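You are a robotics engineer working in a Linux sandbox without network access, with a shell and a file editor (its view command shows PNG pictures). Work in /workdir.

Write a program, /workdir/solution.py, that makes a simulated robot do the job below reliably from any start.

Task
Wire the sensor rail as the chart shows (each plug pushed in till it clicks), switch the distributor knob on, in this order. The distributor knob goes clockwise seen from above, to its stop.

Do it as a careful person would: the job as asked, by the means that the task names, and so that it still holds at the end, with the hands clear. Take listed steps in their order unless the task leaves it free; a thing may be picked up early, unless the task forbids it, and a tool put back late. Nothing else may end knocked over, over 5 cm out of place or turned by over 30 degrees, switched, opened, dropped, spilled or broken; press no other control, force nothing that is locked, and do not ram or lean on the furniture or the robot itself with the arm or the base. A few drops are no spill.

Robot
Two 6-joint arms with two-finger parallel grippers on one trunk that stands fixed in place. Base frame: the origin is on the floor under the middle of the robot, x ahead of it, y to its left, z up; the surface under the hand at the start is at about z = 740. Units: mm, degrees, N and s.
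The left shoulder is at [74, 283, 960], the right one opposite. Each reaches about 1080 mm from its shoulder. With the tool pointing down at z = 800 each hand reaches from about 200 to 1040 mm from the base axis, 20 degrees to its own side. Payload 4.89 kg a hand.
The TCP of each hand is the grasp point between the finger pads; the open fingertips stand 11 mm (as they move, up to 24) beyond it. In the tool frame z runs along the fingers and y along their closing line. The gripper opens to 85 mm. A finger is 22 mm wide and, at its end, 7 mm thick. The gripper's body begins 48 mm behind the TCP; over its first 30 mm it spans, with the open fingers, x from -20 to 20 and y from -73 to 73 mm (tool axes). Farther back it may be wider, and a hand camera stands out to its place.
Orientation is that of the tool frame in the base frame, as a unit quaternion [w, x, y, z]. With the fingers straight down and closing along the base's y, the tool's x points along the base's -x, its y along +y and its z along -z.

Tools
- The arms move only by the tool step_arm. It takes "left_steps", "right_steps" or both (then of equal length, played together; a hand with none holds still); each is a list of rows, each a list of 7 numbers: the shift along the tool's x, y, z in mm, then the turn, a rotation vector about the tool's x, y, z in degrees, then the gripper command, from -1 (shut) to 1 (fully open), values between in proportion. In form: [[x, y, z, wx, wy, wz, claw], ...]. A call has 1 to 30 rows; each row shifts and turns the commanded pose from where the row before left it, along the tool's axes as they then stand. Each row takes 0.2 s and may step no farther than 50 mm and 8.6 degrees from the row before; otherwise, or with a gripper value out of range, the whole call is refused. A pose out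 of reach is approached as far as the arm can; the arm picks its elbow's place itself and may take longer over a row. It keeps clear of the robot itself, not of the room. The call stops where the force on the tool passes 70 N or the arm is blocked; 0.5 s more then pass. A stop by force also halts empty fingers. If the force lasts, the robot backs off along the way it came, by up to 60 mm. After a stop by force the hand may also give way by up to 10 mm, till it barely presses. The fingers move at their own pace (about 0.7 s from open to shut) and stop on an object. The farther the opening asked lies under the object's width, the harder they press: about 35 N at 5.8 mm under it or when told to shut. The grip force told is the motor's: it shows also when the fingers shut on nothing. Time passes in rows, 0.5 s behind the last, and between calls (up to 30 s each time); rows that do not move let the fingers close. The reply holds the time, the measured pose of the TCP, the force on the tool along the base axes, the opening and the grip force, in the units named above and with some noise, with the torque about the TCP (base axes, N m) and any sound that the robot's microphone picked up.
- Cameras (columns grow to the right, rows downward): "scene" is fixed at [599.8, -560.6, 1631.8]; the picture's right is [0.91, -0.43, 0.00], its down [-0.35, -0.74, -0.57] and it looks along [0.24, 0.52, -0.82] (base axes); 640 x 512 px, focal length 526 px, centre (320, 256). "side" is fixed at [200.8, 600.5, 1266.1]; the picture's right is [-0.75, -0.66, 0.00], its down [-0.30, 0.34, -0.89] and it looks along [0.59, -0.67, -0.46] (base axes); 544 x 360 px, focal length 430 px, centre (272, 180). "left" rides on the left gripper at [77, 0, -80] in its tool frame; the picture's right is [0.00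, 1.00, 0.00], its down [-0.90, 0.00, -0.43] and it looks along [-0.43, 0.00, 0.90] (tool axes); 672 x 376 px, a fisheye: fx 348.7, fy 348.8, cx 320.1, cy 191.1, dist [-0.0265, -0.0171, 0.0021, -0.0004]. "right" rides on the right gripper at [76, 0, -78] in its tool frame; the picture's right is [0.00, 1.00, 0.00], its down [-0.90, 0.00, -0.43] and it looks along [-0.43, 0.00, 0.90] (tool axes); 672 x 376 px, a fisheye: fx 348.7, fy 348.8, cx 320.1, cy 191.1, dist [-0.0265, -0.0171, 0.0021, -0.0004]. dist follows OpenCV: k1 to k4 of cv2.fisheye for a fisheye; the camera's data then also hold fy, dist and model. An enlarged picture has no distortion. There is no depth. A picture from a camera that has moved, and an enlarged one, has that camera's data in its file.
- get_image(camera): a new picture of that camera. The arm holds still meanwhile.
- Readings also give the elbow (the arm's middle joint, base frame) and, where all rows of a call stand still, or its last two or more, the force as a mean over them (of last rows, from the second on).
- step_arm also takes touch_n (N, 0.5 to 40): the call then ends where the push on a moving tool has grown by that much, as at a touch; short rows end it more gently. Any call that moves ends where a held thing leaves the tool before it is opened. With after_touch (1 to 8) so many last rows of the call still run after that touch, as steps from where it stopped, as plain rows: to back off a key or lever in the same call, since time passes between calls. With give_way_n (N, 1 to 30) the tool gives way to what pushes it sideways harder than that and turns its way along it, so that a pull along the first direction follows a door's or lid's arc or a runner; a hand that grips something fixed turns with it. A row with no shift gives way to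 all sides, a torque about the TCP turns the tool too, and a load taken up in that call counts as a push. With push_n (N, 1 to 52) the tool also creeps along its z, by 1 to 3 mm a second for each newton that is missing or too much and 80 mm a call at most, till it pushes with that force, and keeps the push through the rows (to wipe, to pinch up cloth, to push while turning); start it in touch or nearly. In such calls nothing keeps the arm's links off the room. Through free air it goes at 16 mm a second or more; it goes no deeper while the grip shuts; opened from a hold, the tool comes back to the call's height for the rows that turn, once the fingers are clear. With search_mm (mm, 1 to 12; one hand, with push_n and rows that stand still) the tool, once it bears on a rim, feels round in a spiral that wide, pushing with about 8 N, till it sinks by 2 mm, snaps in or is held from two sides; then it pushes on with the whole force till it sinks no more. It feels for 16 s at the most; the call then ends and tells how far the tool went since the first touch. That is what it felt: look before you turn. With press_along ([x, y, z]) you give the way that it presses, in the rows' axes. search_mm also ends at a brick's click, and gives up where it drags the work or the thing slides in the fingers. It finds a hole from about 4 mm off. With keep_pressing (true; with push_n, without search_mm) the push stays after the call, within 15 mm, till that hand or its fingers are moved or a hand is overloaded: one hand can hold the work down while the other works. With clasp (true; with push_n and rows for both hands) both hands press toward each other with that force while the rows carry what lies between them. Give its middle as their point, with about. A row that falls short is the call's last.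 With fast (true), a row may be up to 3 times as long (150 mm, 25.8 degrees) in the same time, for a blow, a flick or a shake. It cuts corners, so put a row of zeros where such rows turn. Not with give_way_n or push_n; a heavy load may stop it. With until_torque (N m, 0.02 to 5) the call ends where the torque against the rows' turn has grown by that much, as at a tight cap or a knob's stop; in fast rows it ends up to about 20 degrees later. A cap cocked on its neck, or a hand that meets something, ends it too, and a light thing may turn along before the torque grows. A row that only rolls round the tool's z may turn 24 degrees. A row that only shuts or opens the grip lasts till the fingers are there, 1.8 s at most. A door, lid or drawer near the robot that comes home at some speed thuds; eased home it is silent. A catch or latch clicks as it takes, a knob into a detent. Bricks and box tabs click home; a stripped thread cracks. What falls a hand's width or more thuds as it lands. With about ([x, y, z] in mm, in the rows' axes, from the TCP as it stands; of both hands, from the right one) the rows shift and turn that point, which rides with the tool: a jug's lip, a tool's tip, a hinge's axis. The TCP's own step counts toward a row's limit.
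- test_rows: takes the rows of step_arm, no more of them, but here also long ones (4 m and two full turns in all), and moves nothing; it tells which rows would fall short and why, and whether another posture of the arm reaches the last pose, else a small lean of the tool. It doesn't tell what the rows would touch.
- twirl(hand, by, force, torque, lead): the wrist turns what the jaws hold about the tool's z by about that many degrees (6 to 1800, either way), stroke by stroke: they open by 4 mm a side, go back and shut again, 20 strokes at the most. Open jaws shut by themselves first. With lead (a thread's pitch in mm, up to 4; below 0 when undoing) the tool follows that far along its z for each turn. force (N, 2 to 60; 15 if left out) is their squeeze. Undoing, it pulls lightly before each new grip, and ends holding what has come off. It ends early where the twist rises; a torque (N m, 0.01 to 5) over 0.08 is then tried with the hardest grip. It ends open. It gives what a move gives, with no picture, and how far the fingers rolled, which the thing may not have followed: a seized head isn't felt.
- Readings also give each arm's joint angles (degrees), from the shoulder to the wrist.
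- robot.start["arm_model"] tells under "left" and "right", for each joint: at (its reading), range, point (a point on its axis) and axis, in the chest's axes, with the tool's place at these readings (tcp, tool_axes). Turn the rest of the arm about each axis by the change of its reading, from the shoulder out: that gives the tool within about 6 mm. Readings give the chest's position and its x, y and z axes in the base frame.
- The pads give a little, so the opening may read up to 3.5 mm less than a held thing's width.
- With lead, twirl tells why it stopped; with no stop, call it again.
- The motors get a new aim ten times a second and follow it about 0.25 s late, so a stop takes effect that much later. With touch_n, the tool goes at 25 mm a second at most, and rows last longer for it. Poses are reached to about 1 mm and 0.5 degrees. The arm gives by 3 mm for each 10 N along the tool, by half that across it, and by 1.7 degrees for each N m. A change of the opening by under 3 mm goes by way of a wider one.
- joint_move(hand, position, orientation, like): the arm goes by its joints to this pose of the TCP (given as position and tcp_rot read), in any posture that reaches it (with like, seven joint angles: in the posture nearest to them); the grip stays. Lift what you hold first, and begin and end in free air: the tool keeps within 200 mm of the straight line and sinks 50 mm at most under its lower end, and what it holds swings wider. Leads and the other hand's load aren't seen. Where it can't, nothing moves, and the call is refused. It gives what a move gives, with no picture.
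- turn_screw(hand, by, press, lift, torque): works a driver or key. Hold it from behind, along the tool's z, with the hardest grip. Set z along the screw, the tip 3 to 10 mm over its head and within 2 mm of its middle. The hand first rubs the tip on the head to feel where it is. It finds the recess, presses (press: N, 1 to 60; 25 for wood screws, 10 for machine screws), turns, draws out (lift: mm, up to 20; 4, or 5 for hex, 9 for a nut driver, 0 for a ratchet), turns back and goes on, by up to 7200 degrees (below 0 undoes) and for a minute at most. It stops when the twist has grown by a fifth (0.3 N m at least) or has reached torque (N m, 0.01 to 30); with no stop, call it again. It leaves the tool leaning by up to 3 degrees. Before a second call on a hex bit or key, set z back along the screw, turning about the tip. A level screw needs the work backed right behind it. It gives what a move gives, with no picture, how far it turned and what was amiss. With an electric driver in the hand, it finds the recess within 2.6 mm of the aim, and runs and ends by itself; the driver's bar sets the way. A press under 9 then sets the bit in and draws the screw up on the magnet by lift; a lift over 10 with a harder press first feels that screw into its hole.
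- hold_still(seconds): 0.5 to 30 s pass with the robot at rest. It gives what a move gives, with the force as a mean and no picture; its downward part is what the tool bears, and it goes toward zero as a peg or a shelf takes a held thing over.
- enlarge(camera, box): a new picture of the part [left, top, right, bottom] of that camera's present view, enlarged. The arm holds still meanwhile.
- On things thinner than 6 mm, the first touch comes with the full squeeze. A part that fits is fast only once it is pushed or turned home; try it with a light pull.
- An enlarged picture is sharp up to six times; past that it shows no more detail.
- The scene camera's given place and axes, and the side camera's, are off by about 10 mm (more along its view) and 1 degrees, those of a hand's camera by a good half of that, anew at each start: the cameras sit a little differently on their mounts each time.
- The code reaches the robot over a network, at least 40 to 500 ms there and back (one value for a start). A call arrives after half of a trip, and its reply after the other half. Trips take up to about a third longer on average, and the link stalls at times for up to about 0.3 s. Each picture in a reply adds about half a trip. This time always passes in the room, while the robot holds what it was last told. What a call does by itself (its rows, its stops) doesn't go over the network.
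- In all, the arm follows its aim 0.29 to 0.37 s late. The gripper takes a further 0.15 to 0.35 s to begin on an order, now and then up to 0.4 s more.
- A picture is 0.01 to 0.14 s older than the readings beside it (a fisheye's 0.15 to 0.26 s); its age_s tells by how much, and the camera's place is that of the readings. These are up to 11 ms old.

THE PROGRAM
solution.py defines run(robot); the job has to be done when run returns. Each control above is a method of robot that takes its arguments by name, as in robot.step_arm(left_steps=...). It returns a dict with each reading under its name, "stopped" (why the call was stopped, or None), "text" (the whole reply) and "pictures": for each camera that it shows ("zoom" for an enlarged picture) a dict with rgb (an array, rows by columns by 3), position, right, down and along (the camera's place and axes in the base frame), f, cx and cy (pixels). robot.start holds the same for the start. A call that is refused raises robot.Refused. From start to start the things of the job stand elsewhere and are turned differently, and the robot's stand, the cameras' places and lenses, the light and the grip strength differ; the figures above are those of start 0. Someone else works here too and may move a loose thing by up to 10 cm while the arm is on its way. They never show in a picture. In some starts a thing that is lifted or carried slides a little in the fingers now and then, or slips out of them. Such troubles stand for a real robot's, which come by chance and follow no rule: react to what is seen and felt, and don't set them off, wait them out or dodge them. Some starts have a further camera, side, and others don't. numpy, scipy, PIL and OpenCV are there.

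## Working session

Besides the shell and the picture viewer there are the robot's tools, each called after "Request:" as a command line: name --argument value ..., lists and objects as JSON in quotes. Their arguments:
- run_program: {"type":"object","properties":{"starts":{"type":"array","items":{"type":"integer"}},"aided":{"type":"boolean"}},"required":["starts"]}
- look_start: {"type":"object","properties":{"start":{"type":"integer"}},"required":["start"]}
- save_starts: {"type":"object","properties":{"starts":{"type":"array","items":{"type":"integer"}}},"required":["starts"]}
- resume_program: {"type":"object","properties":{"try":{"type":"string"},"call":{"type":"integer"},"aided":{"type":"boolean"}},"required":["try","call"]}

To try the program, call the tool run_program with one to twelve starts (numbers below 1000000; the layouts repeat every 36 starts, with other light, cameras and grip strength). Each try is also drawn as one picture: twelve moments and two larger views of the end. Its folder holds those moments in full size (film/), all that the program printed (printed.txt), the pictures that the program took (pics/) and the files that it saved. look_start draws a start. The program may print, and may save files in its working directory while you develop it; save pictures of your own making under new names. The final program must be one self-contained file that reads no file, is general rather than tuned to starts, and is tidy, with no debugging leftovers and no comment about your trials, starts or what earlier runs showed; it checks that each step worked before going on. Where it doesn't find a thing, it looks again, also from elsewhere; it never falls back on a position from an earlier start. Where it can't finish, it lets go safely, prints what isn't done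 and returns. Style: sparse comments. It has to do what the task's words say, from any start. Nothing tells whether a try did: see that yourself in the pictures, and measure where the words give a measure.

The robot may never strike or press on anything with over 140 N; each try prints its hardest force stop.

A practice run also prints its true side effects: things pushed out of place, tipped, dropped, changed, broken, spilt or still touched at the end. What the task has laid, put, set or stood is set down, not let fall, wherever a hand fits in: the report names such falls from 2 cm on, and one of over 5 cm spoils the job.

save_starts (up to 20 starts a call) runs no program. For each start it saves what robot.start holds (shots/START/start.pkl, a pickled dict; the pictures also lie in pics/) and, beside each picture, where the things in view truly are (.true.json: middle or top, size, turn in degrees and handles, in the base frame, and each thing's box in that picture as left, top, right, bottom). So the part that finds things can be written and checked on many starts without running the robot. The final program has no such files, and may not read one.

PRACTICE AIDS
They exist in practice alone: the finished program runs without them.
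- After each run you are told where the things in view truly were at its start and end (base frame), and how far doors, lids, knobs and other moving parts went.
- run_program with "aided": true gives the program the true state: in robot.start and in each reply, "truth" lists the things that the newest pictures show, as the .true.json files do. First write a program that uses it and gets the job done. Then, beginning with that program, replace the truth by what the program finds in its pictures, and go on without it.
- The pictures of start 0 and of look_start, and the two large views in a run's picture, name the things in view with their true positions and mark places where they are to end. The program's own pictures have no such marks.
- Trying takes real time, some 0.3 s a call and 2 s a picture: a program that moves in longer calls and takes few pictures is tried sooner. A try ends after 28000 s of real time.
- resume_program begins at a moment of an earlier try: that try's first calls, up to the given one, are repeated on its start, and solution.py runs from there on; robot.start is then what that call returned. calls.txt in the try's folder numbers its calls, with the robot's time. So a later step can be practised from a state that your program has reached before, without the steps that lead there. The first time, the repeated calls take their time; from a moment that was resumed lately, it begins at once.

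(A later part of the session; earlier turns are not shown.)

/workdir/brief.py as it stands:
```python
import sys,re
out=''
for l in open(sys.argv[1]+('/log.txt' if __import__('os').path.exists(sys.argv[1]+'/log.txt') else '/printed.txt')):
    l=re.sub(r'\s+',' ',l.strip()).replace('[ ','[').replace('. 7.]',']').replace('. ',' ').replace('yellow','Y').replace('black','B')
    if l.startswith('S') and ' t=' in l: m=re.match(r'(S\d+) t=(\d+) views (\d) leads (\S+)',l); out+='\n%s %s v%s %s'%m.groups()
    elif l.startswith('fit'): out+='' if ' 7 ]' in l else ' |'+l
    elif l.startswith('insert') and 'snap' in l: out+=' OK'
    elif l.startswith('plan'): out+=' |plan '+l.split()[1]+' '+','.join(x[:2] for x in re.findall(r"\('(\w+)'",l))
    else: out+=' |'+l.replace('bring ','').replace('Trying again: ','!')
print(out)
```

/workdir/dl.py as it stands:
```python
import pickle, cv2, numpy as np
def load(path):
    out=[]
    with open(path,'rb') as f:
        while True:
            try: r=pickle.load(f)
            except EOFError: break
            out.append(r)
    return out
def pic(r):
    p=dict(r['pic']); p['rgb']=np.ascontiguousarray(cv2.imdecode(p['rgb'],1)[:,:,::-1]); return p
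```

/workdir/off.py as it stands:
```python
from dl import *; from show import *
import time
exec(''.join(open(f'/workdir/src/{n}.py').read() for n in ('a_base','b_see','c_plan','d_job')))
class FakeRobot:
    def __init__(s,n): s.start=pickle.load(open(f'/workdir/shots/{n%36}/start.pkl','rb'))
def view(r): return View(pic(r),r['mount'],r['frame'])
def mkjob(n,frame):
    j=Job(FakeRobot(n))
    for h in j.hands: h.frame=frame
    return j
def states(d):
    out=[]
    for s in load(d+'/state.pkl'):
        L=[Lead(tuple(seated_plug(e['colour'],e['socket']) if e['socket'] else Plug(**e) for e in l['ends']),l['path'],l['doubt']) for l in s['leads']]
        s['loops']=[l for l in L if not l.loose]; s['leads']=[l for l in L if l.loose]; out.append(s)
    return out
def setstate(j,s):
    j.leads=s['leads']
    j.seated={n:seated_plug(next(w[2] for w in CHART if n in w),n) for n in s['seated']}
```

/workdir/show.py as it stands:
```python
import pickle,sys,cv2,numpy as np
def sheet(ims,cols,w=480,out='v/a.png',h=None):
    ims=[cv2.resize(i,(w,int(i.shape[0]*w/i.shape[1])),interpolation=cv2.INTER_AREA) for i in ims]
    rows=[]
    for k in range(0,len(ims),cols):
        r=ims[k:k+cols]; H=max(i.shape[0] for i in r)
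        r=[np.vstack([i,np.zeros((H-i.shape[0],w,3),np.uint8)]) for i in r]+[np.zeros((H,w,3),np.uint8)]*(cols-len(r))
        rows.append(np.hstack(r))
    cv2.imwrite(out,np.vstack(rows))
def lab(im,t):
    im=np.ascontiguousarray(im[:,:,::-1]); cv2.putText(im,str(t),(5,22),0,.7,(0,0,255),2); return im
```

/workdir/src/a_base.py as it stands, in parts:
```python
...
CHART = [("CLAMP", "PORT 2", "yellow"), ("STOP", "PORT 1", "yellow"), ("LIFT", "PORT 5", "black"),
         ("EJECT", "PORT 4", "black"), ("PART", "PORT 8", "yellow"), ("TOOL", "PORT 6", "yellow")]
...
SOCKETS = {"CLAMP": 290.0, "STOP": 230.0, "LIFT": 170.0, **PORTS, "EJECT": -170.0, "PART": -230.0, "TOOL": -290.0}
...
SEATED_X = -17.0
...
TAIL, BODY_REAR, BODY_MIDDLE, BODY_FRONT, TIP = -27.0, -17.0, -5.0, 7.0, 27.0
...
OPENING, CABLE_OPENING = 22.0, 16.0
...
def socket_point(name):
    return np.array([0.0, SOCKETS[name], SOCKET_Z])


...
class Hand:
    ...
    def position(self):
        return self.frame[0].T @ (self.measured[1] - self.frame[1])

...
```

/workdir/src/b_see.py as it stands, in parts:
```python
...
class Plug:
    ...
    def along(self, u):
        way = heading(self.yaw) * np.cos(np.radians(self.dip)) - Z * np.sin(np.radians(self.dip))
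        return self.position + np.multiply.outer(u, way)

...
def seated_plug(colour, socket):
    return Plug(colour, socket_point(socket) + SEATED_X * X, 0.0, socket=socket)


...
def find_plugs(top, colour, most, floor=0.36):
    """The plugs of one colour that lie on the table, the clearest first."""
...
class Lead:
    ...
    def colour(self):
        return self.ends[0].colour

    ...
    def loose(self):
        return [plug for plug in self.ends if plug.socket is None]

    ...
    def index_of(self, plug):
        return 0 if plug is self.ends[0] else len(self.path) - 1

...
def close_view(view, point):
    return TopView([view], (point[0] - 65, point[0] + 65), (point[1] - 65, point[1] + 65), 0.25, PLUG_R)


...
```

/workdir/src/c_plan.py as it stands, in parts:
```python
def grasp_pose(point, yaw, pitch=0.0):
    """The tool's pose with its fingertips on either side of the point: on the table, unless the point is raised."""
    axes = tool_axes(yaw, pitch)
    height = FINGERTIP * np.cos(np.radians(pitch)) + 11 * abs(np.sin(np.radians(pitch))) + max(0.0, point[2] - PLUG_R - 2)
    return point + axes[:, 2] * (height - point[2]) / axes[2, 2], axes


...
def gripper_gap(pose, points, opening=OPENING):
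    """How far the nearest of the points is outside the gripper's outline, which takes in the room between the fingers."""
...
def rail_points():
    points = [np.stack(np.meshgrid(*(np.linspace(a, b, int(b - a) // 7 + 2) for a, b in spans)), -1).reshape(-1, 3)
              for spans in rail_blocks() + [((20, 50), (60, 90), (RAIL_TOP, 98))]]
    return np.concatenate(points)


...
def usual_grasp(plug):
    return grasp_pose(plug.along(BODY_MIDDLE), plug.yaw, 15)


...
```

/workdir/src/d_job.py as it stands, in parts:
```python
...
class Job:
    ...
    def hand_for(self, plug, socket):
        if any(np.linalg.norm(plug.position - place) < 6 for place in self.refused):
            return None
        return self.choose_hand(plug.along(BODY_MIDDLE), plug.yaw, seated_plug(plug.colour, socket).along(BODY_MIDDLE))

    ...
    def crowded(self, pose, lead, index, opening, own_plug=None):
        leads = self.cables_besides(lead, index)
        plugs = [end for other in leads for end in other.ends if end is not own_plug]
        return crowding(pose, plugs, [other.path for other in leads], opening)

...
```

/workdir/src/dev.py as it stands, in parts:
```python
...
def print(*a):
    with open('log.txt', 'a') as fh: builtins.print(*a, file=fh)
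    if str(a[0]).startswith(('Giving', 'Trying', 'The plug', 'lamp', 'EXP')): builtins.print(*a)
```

Request:
run_program --starts '[16,19,20,23,28,29,33,35]' --aided true

```text
start 16: the program ran to its end; ended at 875 s after 371 calls; force stops 0; side effects: none; picture: runs/019_start16/film.png
truly, at the start (base frame, mm): yellow lead middle [689.0, 139.0, 744.0]; yellow plug middle [808.0, 158.0, 747.0], turned -96.0 degrees; yellow plug middle [805.0, 96.0, 747.0], turned -97.0 degrees; yellow lead middle [661.0, -60.0, 743.0]; yellow plug middle [782.0, -76.0, 747.0], turned 47.0 degrees; yellow plug middle [759.0, -133.0, 747.0], turned -94.0 degrees; black lead middle [675.0, 62.0, 743.0]; black plug middle [798.0, 55.0, 747.0], turned 70.0 degrees; black plug middle [776.0, -4.0, 747.0], turned 71.0 degrees; black lead middle [629.0, -329.0, 744.0]; black plug middle [743.0, -312.0, 747.0], turned 77.0 degrees; black plug middle [750.0, -372.0, 747.0], turned 83.0 degrees; yellow lead middle [572.0, 168.0, 743.0]; yellow plug middle [660.0, 254.0, 747.0], turned -60.0 degrees; yellow plug middle [693.0, 193.0, 747.0], turned 144.0 degrees; yellow lead middle [612.0, -255.0, 744.0]
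truly, at the end (base frame, mm): yellow lead middle [717.0, 131.0, 767.0]; yellow plug middle [823.0, 240.0, 785.0], turned -88.0 degrees; yellow plug middle [822.0, 25.0, 784.0], turned -58.0 degrees; yellow lead middle [709.0, -226.0, 767.0]; yellow plug middle [823.0, -155.0, 785.0], turned -88.0 degrees; yellow plug middle [822.0, -280.0, 785.0], turned -86.0 degrees; black lead middle [714.0, 27.0, 764.0]; black plug middle [823.0, 120.0, 785.0], turned -87.0 degrees; black plug middle [823.0, -65.0, 785.0], turned 10.0 degrees; black lead middle [715.0, -131.0, 764.0]; black plug middle [823.0, -35.0, 785.0], turned -90.0 degrees; black plug middle [823.0, -220.0, 785.0], turned -84.0 degrees; yellow lead middle [709.0, 117.0, 763.0]; yellow plug middle [823.0, 180.0, 785.0], turned -88.0 degrees; yellow plug middle [823.0, 55.0, 785.0], turned -85.0 degrees; yellow lead middle [724.0, -212.0, 767.0]
lamp 0.44915253 2.0731707

start 19: the program ran to its end; ended at 1028 s after 442 calls; force stops 0; side effects: none; picture: runs/019_start19/film.png
truly, at the start (base frame, mm): yellow lead middle [747.0, 110.0, 743.0]; yellow plug middle [865.0, 140.0, 747.0], turned -83.0 degrees; yellow plug middle [864.0, 78.0, 747.0], turned 82.0 degrees; yellow lead middle [647.0, -89.0, 745.0]; yellow plug middle [767.0, -113.0, 747.0], turned 79.0 degrees; yellow plug middle [739.0, -167.0, 747.0], turned 63.0 degrees; black lead middle [736.0, -54.0, 743.0]; black plug middle [855.0, -24.0, 747.0], turned 87.0 degrees; black plug middle [853.0, -87.0, 747.0], turned 88.0 degrees; black lead middle [652.0, -438.0, 743.0]; black plug middle [769.0, -402.0, 747.0], turned 71.0 degrees; black plug middle [772.0, -464.0, 747.0], turned -69.0 degrees;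 yellow lead middle [619.0, 144.0, 743.0]; yellow plug middle [704.0, 231.0, 747.0], turned -58.0 degrees; yellow plug middle [736.0, 178.0, 747.0], turned -58.0 degrees; yellow lead middle [726.0, -208.0, 743.0]
truly, at the end (base frame, mm): yellow lead middle [759.0, 67.0, 762.0]; yellow plug middle [873.0, 130.0, 785.0], turned -88.0 degrees; yellow plug middle [873.0, 5.0, 785.0], turned -55.0 degrees; yellow lead middle [775.0, -268.0, 764.0]; yellow plug middle [873.0, -145.0, 785.0], turned -91.0 degrees; yellow plug middle [873.0, -390.0, 785.0], turned 66.0 degrees; black lead middle [764.0, -179.0, 767.0]; black plug middle [873.0, -85.0, 785.0], turned -94.0 degrees; black plug middle [873.0, -270.0, 785.0], turned 88.0 degrees; black lead middle [764.0, -22.0, 764.0]; black plug middle [873.0, 70.0, 785.0], turned -89.0 degrees; black plug middle [872.0, -114.0, 784.0], turned 56.0 degrees; yellow lead middle [767.0, 82.0, 768.0]; yellow plug middle [873.0, 190.0, 785.0], turned -85.0 degrees; yellow plug middle [873.0, -25.0, 784.0], turned -8.0 degrees; yellow lead middle [760.0, -273.0, 763.0]
lamp 0.48305085 1.9318181

start 20: the program ran to its end; ended at 1188 s after 417 calls; force stops 0; side effects: none; picture: runs/019_start20/film.png
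truly, at the start (base frame, mm): yellow lead middle [594.0, 112.0, 743.0]; yellow plug middle [716.0, 118.0, 747.0], turned 78.0 degrees; yellow plug middle [703.0, 58.0, 747.0], turned 77.0 degrees; yellow lead middle [705.0, -45.0, 744.0]; yellow plug middle [828.0, -54.0, 747.0], turned -109.0 degrees; yellow plug middle [806.0, -112.0, 747.0], turned -107.0 degrees; black lead middle [686.0, -14.0, 744.0]; black plug middle [783.0, 60.0, 747.0], turned -65.0 degrees; black plug middle [806.0, 5.0, 747.0], turned -154.0 degrees; black lead middle [678.0, -356.0, 743.0]; black plug middle [793.0, -316.0, 747.0], turned 73.0 degrees; black plug middle [798.0, -377.0, 747.0], turned -67.0 degrees; yellow lead middle [664.0, 370.0, 743.0]; yellow plug middle [786.0, 381.0, 747.0], turned 59.0 degrees; yellow plug middle [775.0, 320.0, 747.0], turned -81.0 degrees; yellow lead middle [588.0, -180.0, 742.0]
truly, at the end (base frame, mm): yellow lead middle [759.0, -168.0, 764.0]; yellow plug middle [873.0, -105.0, 785.0], turned -89.0 degrees; yellow plug middle [873.0, -230.0, 785.0], turned -84.0 degrees; yellow lead middle [768.0, 182.0, 771.0]; yellow plug middle [873.0, 75.0, 785.0], turned -91.0 degrees; yellow plug middle [873.0, 290.0, 785.0], turned 91.0 degrees; black lead middle [765.0, 75.0, 764.0]; black plug middle [873.0, 170.0, 785.0], turned -90.0 degrees; black plug middle [873.0, -15.0, 784.0], turned -60.0 degrees; black lead middle [765.0, -78.0, 764.0]; black plug middle [873.0, 15.0, 785.0], turned -91.0 degrees; black plug middle [873.0, -170.0, 785.0], turned -28.0 degrees; yellow lead middle [759.0, 168.0, 763.0]; yellow plug middle [873.0, 230.0, 785.0], turned -89.0 degrees; yellow plug middle [873.0, 106.0, 784.0], turned -36.0 degrees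; yellow lead middle [775.0, -167.0, 764.0]
Trying again: a cable lies in the fingers' way.
Trying again: a cable lies in the fingers' way.
Trying again: a cable lies in the fingers' way.
Trying again: the lead cannot be lifted.
lamp 0.42592594 2.1891892

start 23: the program ran to its end; ended at 1005 s after 438 calls; force stops 0; side effects: none; picture: runs/019_start23/film.png
truly, at the start (base frame, mm): yellow lead middle [497.0, -55.0, 743.0]; yellow plug middle [591.0, 23.0, 747.0], turned 94.0 degrees; yellow plug middle [617.0, -34.0, 747.0], turned -47.0 degrees; yellow lead middle [503.0, -286.0, 745.0]; yellow plug middle [602.0, -205.0, 747.0], turned -77.0 degrees; yellow plug middle [618.0, -267.0, 747.0], turned -62.0 degrees; black lead middle [600.0, -181.0, 743.0]; black plug middle [692.0, -100.0, 747.0], turned -50.0 degrees; black plug middle [720.0, -155.0, 747.0], turned 108.0 degrees; black lead middle [552.0, -595.0, 743.0]; black plug middle [655.0, -529.0, 747.0], turned 87.0 degrees; black plug middle [674.0, -588.0, 747.0], turned -54.0 degrees; yellow lead middle [544.0, 171.0, 743.0]; yellow plug middle [665.0, 186.0, 747.0], turned 62.0 degrees; yellow plug middle [657.0, 125.0, 747.0], turned -79.0 degrees; yellow lead middle [555.0, -359.0, 745.0]
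truly, at the end (base frame, mm): yellow lead middle [619.0, -21.0, 762.0]; yellow plug middle [722.0, 89.0, 784.0], turned -28.0 degrees; yellow plug middle [723.0, -125.0, 785.0], turned 88.0 degrees; yellow lead middle [623.0, -367.0, 770.0]; yellow plug middle [723.0, -245.0, 785.0], turned 81.0 degrees; yellow plug middle [723.0, -490.0, 785.0], turned 89.0 degrees; black lead middle [615.0, -123.0, 762.0]; black plug middle [723.0, -30.0, 785.0], turned -88.0 degrees; black plug middle [723.0, -215.0, 785.0], turned -74.0 degrees; black lead middle [614.0, -276.0, 766.0]; black plug middle [723.0, -185.0, 785.0], turned -57.0 degrees; black plug middle [723.0, -370.0, 785.0], turned 95.0 degrees; yellow lead middle [609.0, -34.0, 764.0]; yellow plug middle [723.0, 30.0, 785.0], turned -89.0 degrees; yellow plug middle [722.0, -95.0, 784.0], turned -29.0 degrees; yellow lead middle [610.0, -364.0, 762.0]
Trying again: neither the plug nor its cable can be grasped.
Trying again: neither the plug nor its cable can be grasped.
Trying again: neither the plug nor its cable can be grasped.
Trying again: neither the plug nor its cable can be grasped.
Trying again: a cable lies in the fingers' way.
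Trying again: a cable lies in the fingers' way.
Trying again: a cable lies in the fingers' way.
lamp 0.43956044 2.4757283

start 28: the program ran to its end; ended at 902 s after 365 calls; force stops 0; side effects: none; picture: runs/019_start28/film.png
truly, at the start (base frame, mm): yellow lead middle [593.0, 0.0, 743.0]; yellow plug middle [707.0, 43.0, 747.0], turned 52.0 degrees; yellow plug middle [713.0, -19.0, 747.0], turned -53.0 degrees; yellow lead middle [637.0, -224.0, 743.0]; yellow plug middle [750.0, -178.0, 747.0], turned 76.0 degrees; yellow plug middle [758.0, -240.0, 747.0], turned -65.0 degrees; black lead middle [705.0, -47.0, 743.0]; black plug middle [803.0, 29.0, 747.0], turned 86.0 degrees; black plug middle [801.0, -32.0, 747.0], turned -91.0 degrees; black lead middle [580.0, -385.0, 743.0]; black plug middle [694.0, -342.0, 747.0], turned 94.0 degrees; black plug middle [700.0, -404.0, 747.0], turned 94.0 degrees; yellow lead middle [561.0, 159.0, 743.0]; yellow plug middle [682.0, 169.0, 747.0], turned 80.0 degrees; yellow plug middle [671.0, 108.0, 747.0], turned -99.0 degrees; yellow lead middle [688.0, -440.0, 745.0]
truly, at the end (base frame, mm): yellow lead middle [709.0, 17.0, 763.0]; yellow plug middle [823.0, 80.0, 785.0], turned 38.0 degrees; yellow plug middle [823.0, -45.0, 785.0], turned 88.0 degrees; yellow lead middle [709.0, -316.0, 764.0]; yellow plug middle [823.0, -255.0, 785.0], turned -81.0 degrees; yellow plug middle [823.0, -380.0, 785.0], turned 85.0 degrees; black lead middle [726.0, -250.0, 764.0]; black plug middle [823.0, -135.0, 785.0], turned -41.0 degrees; black plug middle [823.0, -320.0, 785.0], turned -48.0 degrees; black lead middle [714.0, -71.0, 768.0]; black plug middle [823.0, 20.0, 785.0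], turned 79.0 degrees; black plug middle [822.0, -165.0, 786.0], turned 95.0 degrees; yellow lead middle [718.0, 31.0, 768.0]; yellow plug middle [823.0, 140.0, 785.0], turned -89.0 degrees; yellow plug middle [823.0, -75.0, 785.0], turned -77.0 degrees; yellow lead middle [723.0, -316.0, 766.0]
lamp 0.45132744 1.9921875

start 29: the program ran to its end; ended at 955 s after 353 calls; force stops 0; side effects: none; picture: runs/019_start29/film.png
truly, at the start (base frame, mm): yellow lead middle [619.0, 144.0, 743.0]; yellow plug middle [735.0, 183.0, 747.0], turned 73.0 degrees; yellow plug middle [738.0, 121.0, 747.0], turned -68.0 degrees; yellow lead middle [612.0, -127.0, 744.0]; yellow plug middle [737.0, -127.0, 747.0], turned 85.0 degrees; yellow plug middle [721.0, -157.0, 747.0], turned 87.0 degrees; black lead middle [613.0, -74.0, 744.0]; black plug middle [684.0, 15.0, 747.0], turned 124.0 degrees; black plug middle [734.0, -26.0, 747.0], turned 121.0 degrees; black lead middle [585.0, -298.0, 743.0]; black plug middle [705.0, -321.0, 747.0], turned -69.0 degrees; black plug middle [678.0, -377.0, 747.0], turned 57.0 degrees; yellow lead middle [725.0, 325.0, 743.0]; yellow plug middle [846.0, 304.0, 747.0], turned -109.0 degrees; yellow plug middle [819.0, 248.0, 747.0], turned -106.0 degrees; yellow lead middle [619.0, -208.0, 743.0]
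truly, at the end (base frame, mm): yellow lead middle [709.0, 117.0, 763.0]; yellow plug middle [823.0, 180.0, 785.0], turned -2.0 degrees; yellow plug middle [823.0, 55.0, 785.0], turned 88.0 degrees; yellow lead middle [724.0, -220.0, 773.0]; yellow plug middle [823.0, -340.0, 785.0], turned -90.0 degrees; yellow plug middle [823.0, -95.0, 785.0], turned 91.0 degrees; black lead middle [714.0, 28.0, 763.0]; black plug middle [823.0, 120.0, 785.0], turned 30.0 degrees; black plug middle [822.0, -64.0, 785.0], turned 83.0 degrees; black lead middle [714.0, -127.0, 767.0]; black plug middle [823.0, -35.0, 784.0], turned -37.0 degrees; black plug middle [822.0, -220.0, 786.0], turned 99.0 degrees; yellow lead middle [717.0, 132.0, 768.0]; yellow plug middle [823.0, 240.0, 785.0], turned -89.0 degrees; yellow plug middle [823.0, 25.0, 784.0], turned -2.0 degrees; yellow lead middle [709.0, -215.0, 762.0]
Trying again: a cable lies in the fingers' way.
lamp 0.40441176 1.7708334

start 33: the program ran to its end; ended at 982 s after 396 calls; force stops 0; side effects: none; picture: runs/019_start33/film.png
truly, at the start (base frame, mm): yellow lead middle [575.0, 75.0, 743.0]; yellow plug middle [667.0, 156.0, 747.0], turned 96.0 degrees; yellow plug middle [695.0, 101.0, 747.0], turned -45.0 degrees; yellow lead middle [572.0, -182.0, 745.0]; yellow plug middle [661.0, -100.0, 747.0], turned 121.0 degrees; yellow plug middle [693.0, -155.0, 747.0], turned 118.0 degrees; black lead middle [545.0, -55.0, 743.0]; black plug middle [641.0, 20.0, 747.0], turned 98.0 degrees; black plug middle [666.0, -37.0, 747.0], turned 112.0 degrees; black lead middle [588.0, -399.0, 743.0]; black plug middle [706.0, -366.0, 747.0], turned 70.0 degrees; black plug middle [707.0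, -428.0, 747.0], turned -71.0 degrees; yellow lead middle [570.0, 266.0, 743.0]; yellow plug middle [685.0, 306.0, 747.0], turned 74.0 degrees; yellow plug middle [690.0, 245.0, 747.0], turned -67.0 degrees; yellow lead middle [548.0, -169.0, 744.0]
truly, at the end (base frame, mm): yellow lead middle [618.0, 86.0, 765.0]; yellow plug middle [723.0, 179.0, 785.0], turned -87.0 degrees; yellow plug middle [723.0, 55.0, 785.0], turned 50.0 degrees; yellow lead middle [625.0, -218.0, 766.0]; yellow plug middle [723.0, -340.0, 785.0], turned -91.0 degrees; yellow plug middle [723.0, -96.0, 785.0], turned 136.0 degrees; black lead middle [616.0, 38.0, 763.0]; black plug middle [723.0, 120.0, 785.0], turned -86.0 degrees; black plug middle [723.0, -66.0, 785.0], turned -47.0 degrees; black lead middle [614.0, -127.0, 763.0]; black plug middle [723.0, -35.0, 785.0], turned -80.0 degrees; black plug middle [722.0, -220.0, 784.0], turned -1.0 degrees; yellow lead middle [618.0, 132.0, 768.0]; yellow plug middle [723.0, 239.0, 785.0], turned -88.0 degrees; yellow plug middle [723.0, 25.0, 785.0], turned -84.0 degrees; yellow lead middle [609.0, -216.0, 763.0]
Trying again: the plug is not where it was.
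lamp 0.4318182 2.5

start 35: the program ran to its end; ended at 892 s after 375 calls; force stops 0; side effects: none; picture: runs/019_start35/film.png
truly, at the start (base frame, mm): yellow lead middle [534.0, 88.0, 743.0]; yellow plug middle [654.0, 83.0, 747.0], turned -95.0 degrees; yellow plug middle [638.0, 25.0, 747.0], turned 69.0 degrees; yellow lead middle [542.0, -195.0, 744.0]; yellow plug middle [639.0, -131.0, 747.0], turned 107.0 degrees; yellow plug middle [670.0, -191.0, 747.0], turned 103.0 degrees; black lead middle [638.0, -17.0, 743.0]; black plug middle [754.0, 31.0, 747.0], turned 88.0 degrees; black plug middle [753.0, -31.0, 747.0], turned -86.0 degrees; black lead middle [564.0, -390.0, 743.0]; black plug middle [686.0, -379.0, 747.0], turned 59.0 degrees; black plug middle [676.0, -440.0, 747.0], turned -81.0 degrees; yellow lead middle [593.0, 180.0, 743.0]; yellow plug middle [712.0, 197.0, 747.0], turned -91.0 degrees; yellow plug middle [709.0, 145.0, 747.0], turned 77.0 degrees; yellow lead middle [512.0, -221.0, 743.0]
truly, at the end (base frame, mm): yellow lead middle [674.0, -263.0, 766.0]; yellow plug middle [772.0, -146.0, 784.0], turned 42.0 degrees; yellow plug middle [772.0, -390.0, 785.0], turned 83.0 degrees; yellow lead middle [659.0, 64.0, 765.0]; yellow plug middle [773.0, 130.0, 785.0], turned -88.0 degrees; yellow plug middle [773.0, 5.0, 785.0], turned 85.0 degrees; black lead middle [666.0, -31.0, 764.0]; black plug middle [773.0, 70.0, 785.0], turned -77.0 degrees; black plug middle [773.0, -115.0, 785.0], turned 90.0 degrees; black lead middle [665.0, -180.0, 763.0]; black plug middle [773.0, -85.0, 785.0], turned -58.0 degrees; black plug middle [773.0, -270.0, 785.0], turned 87.0 degrees; yellow lead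 middle [669.0, 82.0, 763.0]; yellow plug middle [773.0, 190.0, 784.0], turned -80.0 degrees; yellow plug middle [773.0, -25.0, 785.0], turned -83.0 degrees; yellow lead middle [660.0, -276.0, 765.0]
lamp 0.46875 2.1681416
```

```bash
cd /workdir; cat > chk.py <<'E'
# check the end state of aided runs against the logged truth
from off import *
import sys
for d in sys.argv[1:]:
    L=load(d+'/log.pkl'); r=[r for r in L if r['tag']=='view_from' and r['truth']]
    fr=r[-1]['frame']; seen={}
    for rec in r[-3:]:
        T=rec['truth']; T=T if isinstance(T,list) else T.get('things')
        cur=None
        for t in T:
            if 'middle' not in t: continue
            p=fr[0].T@(np.array(t['middle'])-fr[1])
            if t['name'].endswith('lead'): cur=(t['name'].split()[0],tuple(t['middle']))
            elif 'plug' in t['name'] and cur:
                n=min(SOCKETS,key=lambda n:abs(SOCKETS[n]-p[1]))
                if np.linalg.norm(p-socket_point(n)-SEATED_X*X)<3.5: seen.setdefault(cur,set()).add(n)
    got={(frozenset(v),k[0]) for k,v in seen.items()}
    print(d,[w[0] for w in CHART if (frozenset(w[:2]),w[2]) not in got] or 'all six wires right')
E
python chk.py runs/019_*; for s in 20 23 29 33; do python brief.py runs/019_start$s | grep -E "relay|!|drag|feel|search" | cut -c1-150; echo; done
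```

```text
runs/019_start16 ['CLAMP', 'STOP', 'LIFT', 'EJECT', 'PART', 'TOOL']
runs/019_start19 ['CLAMP', 'STOP', 'LIFT', 'EJECT', 'PART', 'TOOL']
runs/019_start20 ['CLAMP', 'STOP', 'LIFT', 'EJECT', 'PART', 'TOOL']
runs/019_start23 ['CLAMP', 'STOP', 'LIFT', 'EJECT', 'PART', 'TOOL']
runs/019_start28 ['CLAMP', 'STOP', 'LIFT', 'EJECT', 'PART', 'TOOL']
runs/019_start29 ['CLAMP', 'STOP', 'LIFT', 'EJECT', 'PART', 'TOOL']
runs/019_start33 ['CLAMP', 'STOP', 'LIFT', 'EJECT', 'PART', 'TOOL']
runs/019_start35 ['CLAMP', 'STOP', 'LIFT', 'EJECT', 'PART', 'TOOL']
S0 74 v1 6/6 |plan 6.49 TO,EJ,PA,LI,CL,ST |relay Y [-150 -57.] at 12 -> [-317 218.] |!a cable lies in the fingers' way.
S1 96 v1 6/6 |plan 6.53 TO,EJ,PA,LI,CL,ST |relay Y [-152 -56.] at 28 -> [-287 -462.] |!a cable lies in the fingers' way.
S2 124 v1 6/6 |plan 6.53 TO,EJ,PA,LI,CL,ST |relay Y [-151 -57.] at -44 -> [-317 -462.] |!a cable lies in the fingers' way.
S3 144 v1 6/6 |plan 6.53 TO,EJ,PA,LI,CL,ST |!the lead cannot be lifted.
S4 159 v1 6/6 |plan 8.6 TO,PA,EJ,LI,ST,CL |relay B [-173 -2.] at 0 -> [-287 198.]
S5 226 v1 6/6 |plan 7.49 TO,PA,EJ,LI,CL,ST |relay Y [-140 -27.] at 0 -> [-287 478.]
S8 405 v1 5/5 |plan 4.89 PA,EJ,LI,ST,CL |relay Y [-262 105.] at 0 -> [-317 -2.]
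S11 585 v1 4/4 |plan 3.5 EJ,LI,ST,CL |relay B [-178 -354.] at 0 -> [-317 -2.]
S18 991 v1 1/1 |plan 1.43 CL |relay Y [-181 481.] at 0 -> [-317 298.]

S0 66 v1 6/6 |plan 7.64 PA,TO,ST,LI,EJ,CL |relay Y [-149 -162.] at 12 -> [-287 -202.]
S1 120 v1 6/6 |plan 7.66 PA,LI,EJ,CL,ST,TO |relay Y [-206 -115.] at 0 -> [-317 -502.]
S9 509 v1 3/3 |!neither the plug nor its cable can be grasped.
S10 519 v1 3/3 |!neither the plug nor its cable can be grasped.
S11 529 v1 3/3 |!neither the plug nor its cable can be grasped.
S12 539 v1 3/3 |!neither the plug nor its cable can be grasped.
S13 549 v1 3/3 |drag Y [-24 364] 48 at 92 -> [-236 332] 100 |!a cable lies in the fingers' way.
S14 565 v1 3/3 |drag Y [-24 364] 48 at 164 -> [-123 317] 65 |!a cable lies in the fingers' way.
S15 580 v1 3/3 |drag Y [-26 362] 48 at 148 -> [-268 324] 110 |!a cable lies in the fingers' way.
S16 596 v1 3/3 |drag Y [-26 362] 48 at 60 -> [-170 332] 80
S18 684 v1 2/2 |plan 4.4 EJ,TO |relay B [-155 -385.] at 0 -> [-287 -122.]
S21 828 v1 1/1 |plan 1.66 TO |relay Y [-211 -505.] at 0 -> [-317 -302.]

S2 171 v1 5/5 |plan 6.3 LI,PA,CL,EJ,TO |relay Y [-191 -82.] at 20 -> [-287 -402.] |!a cable lies in the fingers' way.
S3 196 v1 5/5 |plan 6.3 LI,PA,CL,EJ,TO |relay Y [-191 -80.] at -44 -> [-317 -422.]
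S8 466 v1 3/3 |plan 4.67 CL,EJ,TO |relay Y [-82 361.] at 0 -> [-287 318.]
S13 753 v1 1/1 |plan 1.63 TO |relay Y [-187 -466.] at 0 -> [-317 -302.]

S0 66 v1 6/6 |plan 6.19 TO,ST,LI,CL,EJ,PA |relay Y [-162 -139.] at 4 -> [-317 -462.]
S1 132 v1 6/6 |plan 5.96 TO,ST,LI,EJ,CL,PA |relay Y [-128 -140.] at 0 -> [-287 -122.]
S10 584 v1 2/2 |plan 4.29 EJ,PA |relay B [-117 -348.] at 0 -> [-317 18.]
S11 644 v1 2/2 |plan 2.96 EJ,PA |plug B [-136 -63] -12 -> EJECT |!the plug is not where it was.
S13 710 v1 2/2 |drag B [-163 112] 72 at 76 -> [-236 57] 100
S15 796 v1 1/1 |plan 1.4 PA |relay Y [-209 -468.] at 0 -> [-317 -342.]
```

```bash
cd /workdir; python - <<'E'
from off import *
L=load('runs/019_start23/log.pkl'); r=[r for r in L if r['tag']=='view_from' and r['truth']]
print(len(r)); T=r[-1]['truth']; print(type(T), str(T)[:900])
E
python - <<'E'
from show import *
ims=[lab(cv2.imread(f'/workdir/runs/019_start{s}/top{k:02d}.jpg')[50:480,120:1120,::-1],f'{s}.{k}') for s,k in ((23,8),(23,9),(23,17),(33,11),(33,13),(20,0))]
sheet(ims,2,w=900)
E
```

```text
75
<class 'list'> [{'name': 'yellow lead', 'centre': [619.0, -21.0, 762.0], 'corners': [[571.0, -57.0, 749.0], [698.0, -126.0, 784.0], [698.0, 89.0, 783.0], [574.0, 13.0, 746.0]], 'top_z': 784.0}, {'name': 'yellow plug', 'centre': [722.0, 89.0, 784.0], 'size': [14.0, 14.0, 54.0], 'yaw': -28.0, 'tilt': 93, 'foot_top_z': [776.0, 792.0]}, {'name': 'yellow plug', 'centre': [723.0, -125.0, 785.0], 'size': [14.0, 14.0, 54.0], 'yaw': 88.0, 'tilt': 91, 'foot_top_z': [776.0, 793.0]}, {'name': 'yellow lead', 'centre': [623.0, -367.0, 770.0], 'corners': [[608.0, -436.0, 766.0], [698.0, -490.0, 785.0], [698.0, -245.0, 785.0], [622.0, -284.0, 771.0]], 'top_z': 785.0}, {'name': 'yellow plug', 'centre': [723.0, -245.0, 785.0], 'size': [14.0, 14.0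, 54.0], 'yaw': 81.0, 'tilt': 90, 'foot_top_z': [778.0, 792.0]}, {'name': 'yellow plug', 'centre': [723.0, -490.0, 785.0], 'size': [14.0, 14.0, 54.0], 'yaw': 89.0, 'tilt': 90, '
```

View /workdir/v/a.png

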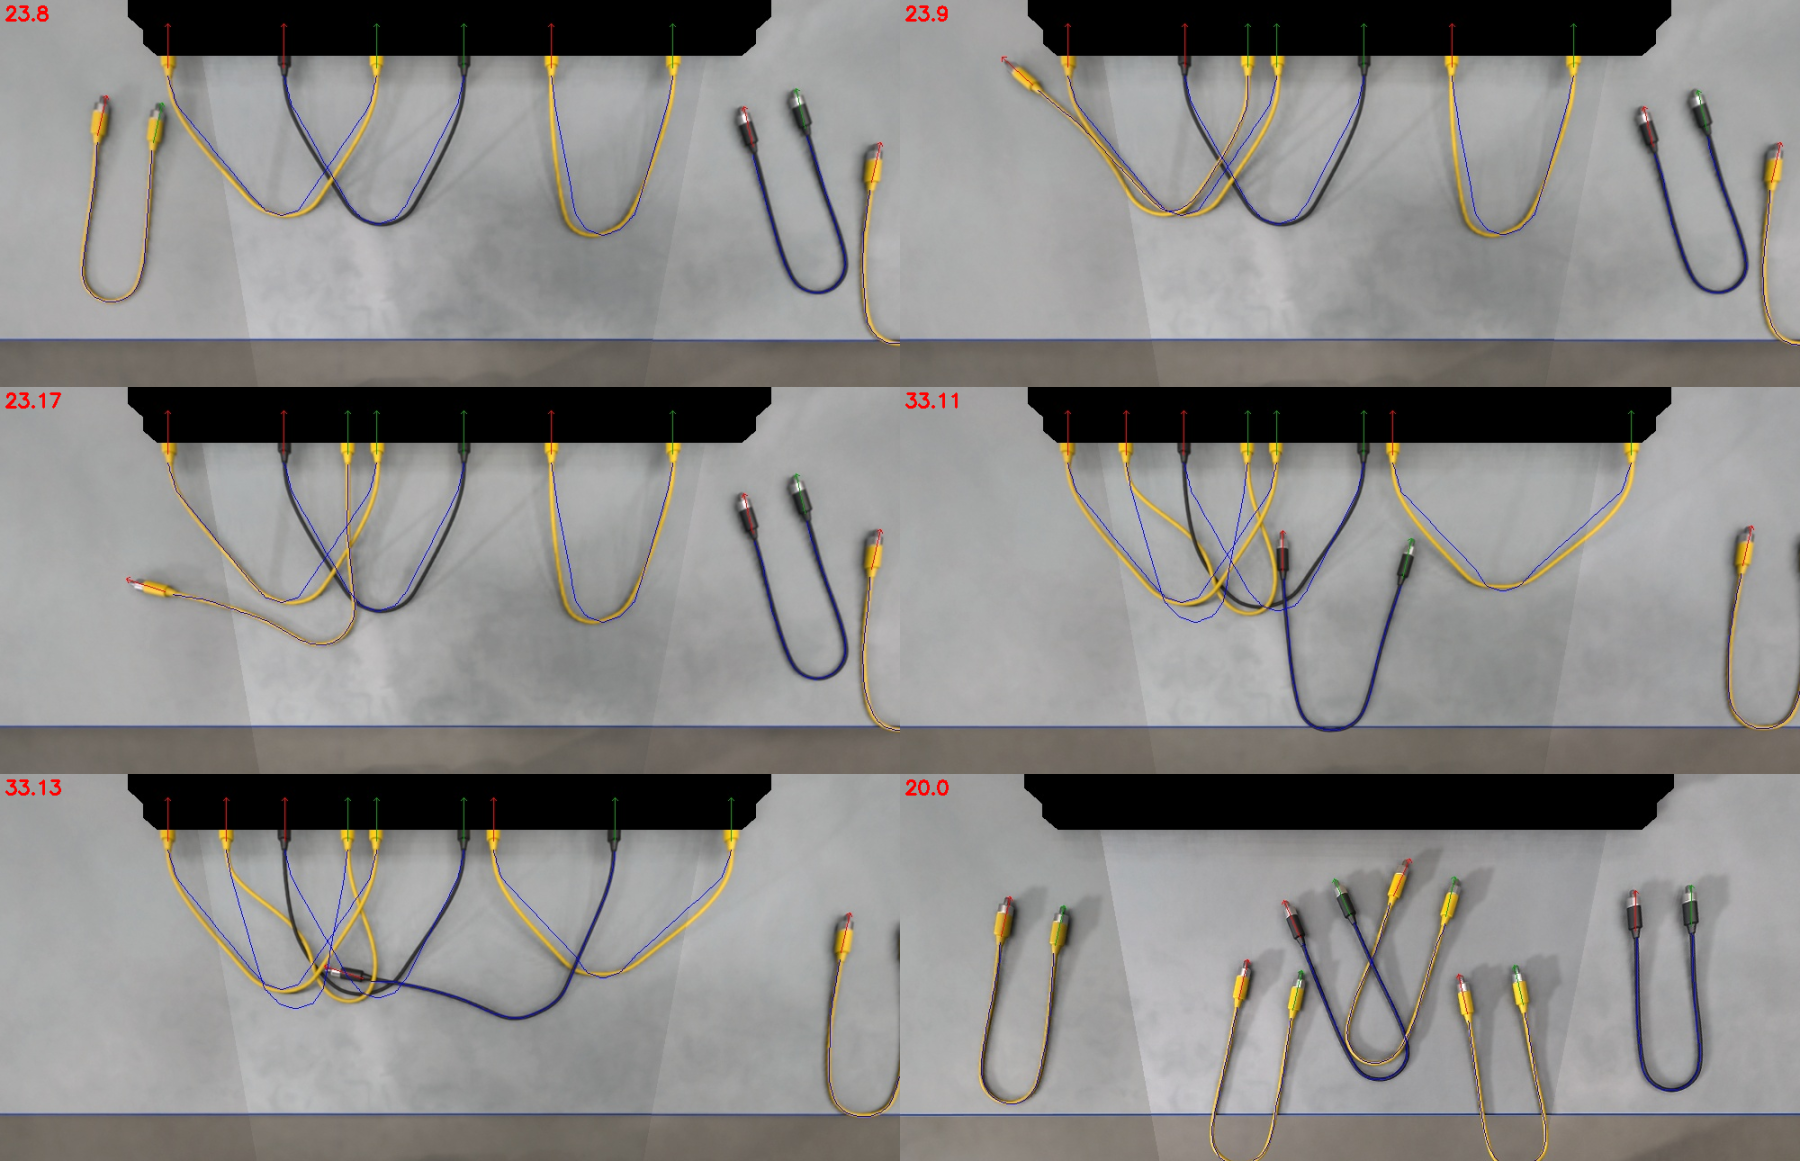

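```bash
cd /workdir; sed -i "s/'middle'/'centre'/g" chk.py; python chk.py runs/019_* runs/018_start{4,18,24,30} runs/015_start{1,7,13}; python - <<'E'
from off import *
d='runs/019_start23'; S=states(d); fr=[r for r in load(d+'/log.pkl') if r['tag']=='view_from'][0]['frame']
j=mkjob(23,fr); setstate(j,S[9]); lead=[l for l in j.leads if len(l.loose)==1][0]; p=lead.loose[0]
print(p.position,p.yaw,j.hand_for(p,'STOP'),j.crowded(usual_grasp(p),lead,lead.index_of(p),OPENING,p))
for pitch in (5,10,15,20,25):
    pose=grasp_pose(p.along(BODY_MIDDLE),p.yaw,pitch)
    print(pitch,round(gripper_gap(pose,rail_points()),1),round(gripper_gap(pose,seated_plug('yellow','CLAMP').points)-7,1),[round(gripper_gap(pose,l.path)-2.3,1) for l in j.loops])
L=[r for r in load('runs/019_start33/log.pkl') if r['tag']=='hover']
S=states('runs/019_start33'); r=[x for x in L if x['clock']>S[11]['clock']][0]
pt=np.array([-141,-62,7.]); top=close_view(view(r),pt)
print([(p.position.round(),p.yaw,round(p.score,2)) for p in find_plugs(top,'black',6,0.1)])
sheet([view(r).rgb,(top.colour['black'][::-1,::-1,None].repeat(3,2)*255).astype(np.uint8)],2,w=500)
E
```

```text
runs/019_start16 ['TOOL']
runs/019_start19 ['PART']
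runs/019_start20 ['TOOL']
runs/019_start23 ['PART']
runs/019_start28 ['TOOL']
runs/019_start29 ['PART']
runs/019_start33 ['PART']
runs/019_start35 ['PART']
runs/018_start4 ['PART']
runs/018_start18 ['PART']
runs/018_start24 ['TOOL']
runs/018_start30 ['TOOL']
runs/015_start1 ['TOOL']
runs/015_start7 ['TOOL']
runs/015_start13 ['PART']
[-24.0477563  363.76900989   7.        ] 48.0 None 0.0
5 -3.4 16.0 [np.float64(43.3), np.float64(96.7), np.float64(96.7)]
10 -3.4 12.2 [np.float64(39.3), np.float64(96.7), np.float64(96.7)]
15 -3.1 10.0 [np.float64(34.9), np.float64(96.7), np.float64(96.7)]
20 -2.5 6.5 [np.float64(25.9), np.float64(96.7), np.float64(96.7)]
25 -1.5 4.4 [np.float64(18.9), np.float64(95.0), np.float64(96.7)]
[(array([-153.,  -93.,    7.]), np.float64(-24.0), np.float32(0.8)), (array([-201.,  -69.,    7.]), np.float64(156.0), np.float32(0.35))]
```

View /workdir/v/a.png

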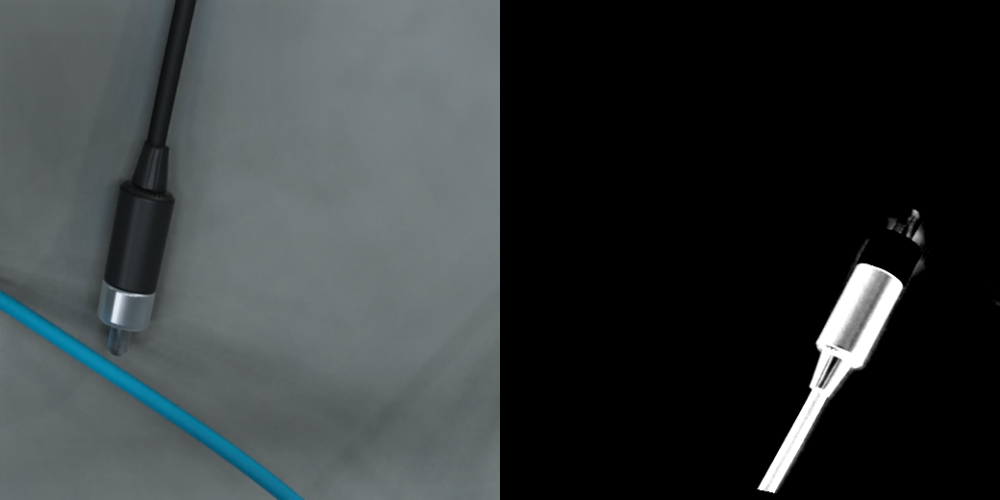

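```bash
cd /workdir; ls; ls src; wc -l src/*; cat build.sh
```

```text
brief.py
build.sh
cam.py
chk.py
dl.py
lib0.py
lib1.py
mkresume.py
mont.py
off.py
pics
runs
shots
show.py
solution.py
src
src_v1
start0
t1.py
t10.py
t11.py
t12.py
t13.py
t14.py
t15.py
t2.py
t3.py
t4.py
t5.py
t6.py
t7.py
t8.py
t9.py
tops.py
v
a_base.py
b_see.py
c_plan.py
d_job.py
dev.py
x_collect.py
x_lay.py
x_lift.py
x_probe.py
x_relay.py
x_resume.py
  400 src/a_base.py
  310 src/b_see.py
  227 src/c_plan.py
  457 src/d_job.py
   71 src/dev.py
   17 src/x_collect.py
   35 src/x_lay.py
   62 src/x_lift.py
   22 src/x_probe.py
   70 src/x_relay.py
   11 src/x_resume.py
 1682 total
cd /workdir; cat src/a_base.py src/b_see.py src/c_plan.py src/d_job.py "$@" > solution.py; python -c "import ast;ast.parse(open('solution.py').read())"
```

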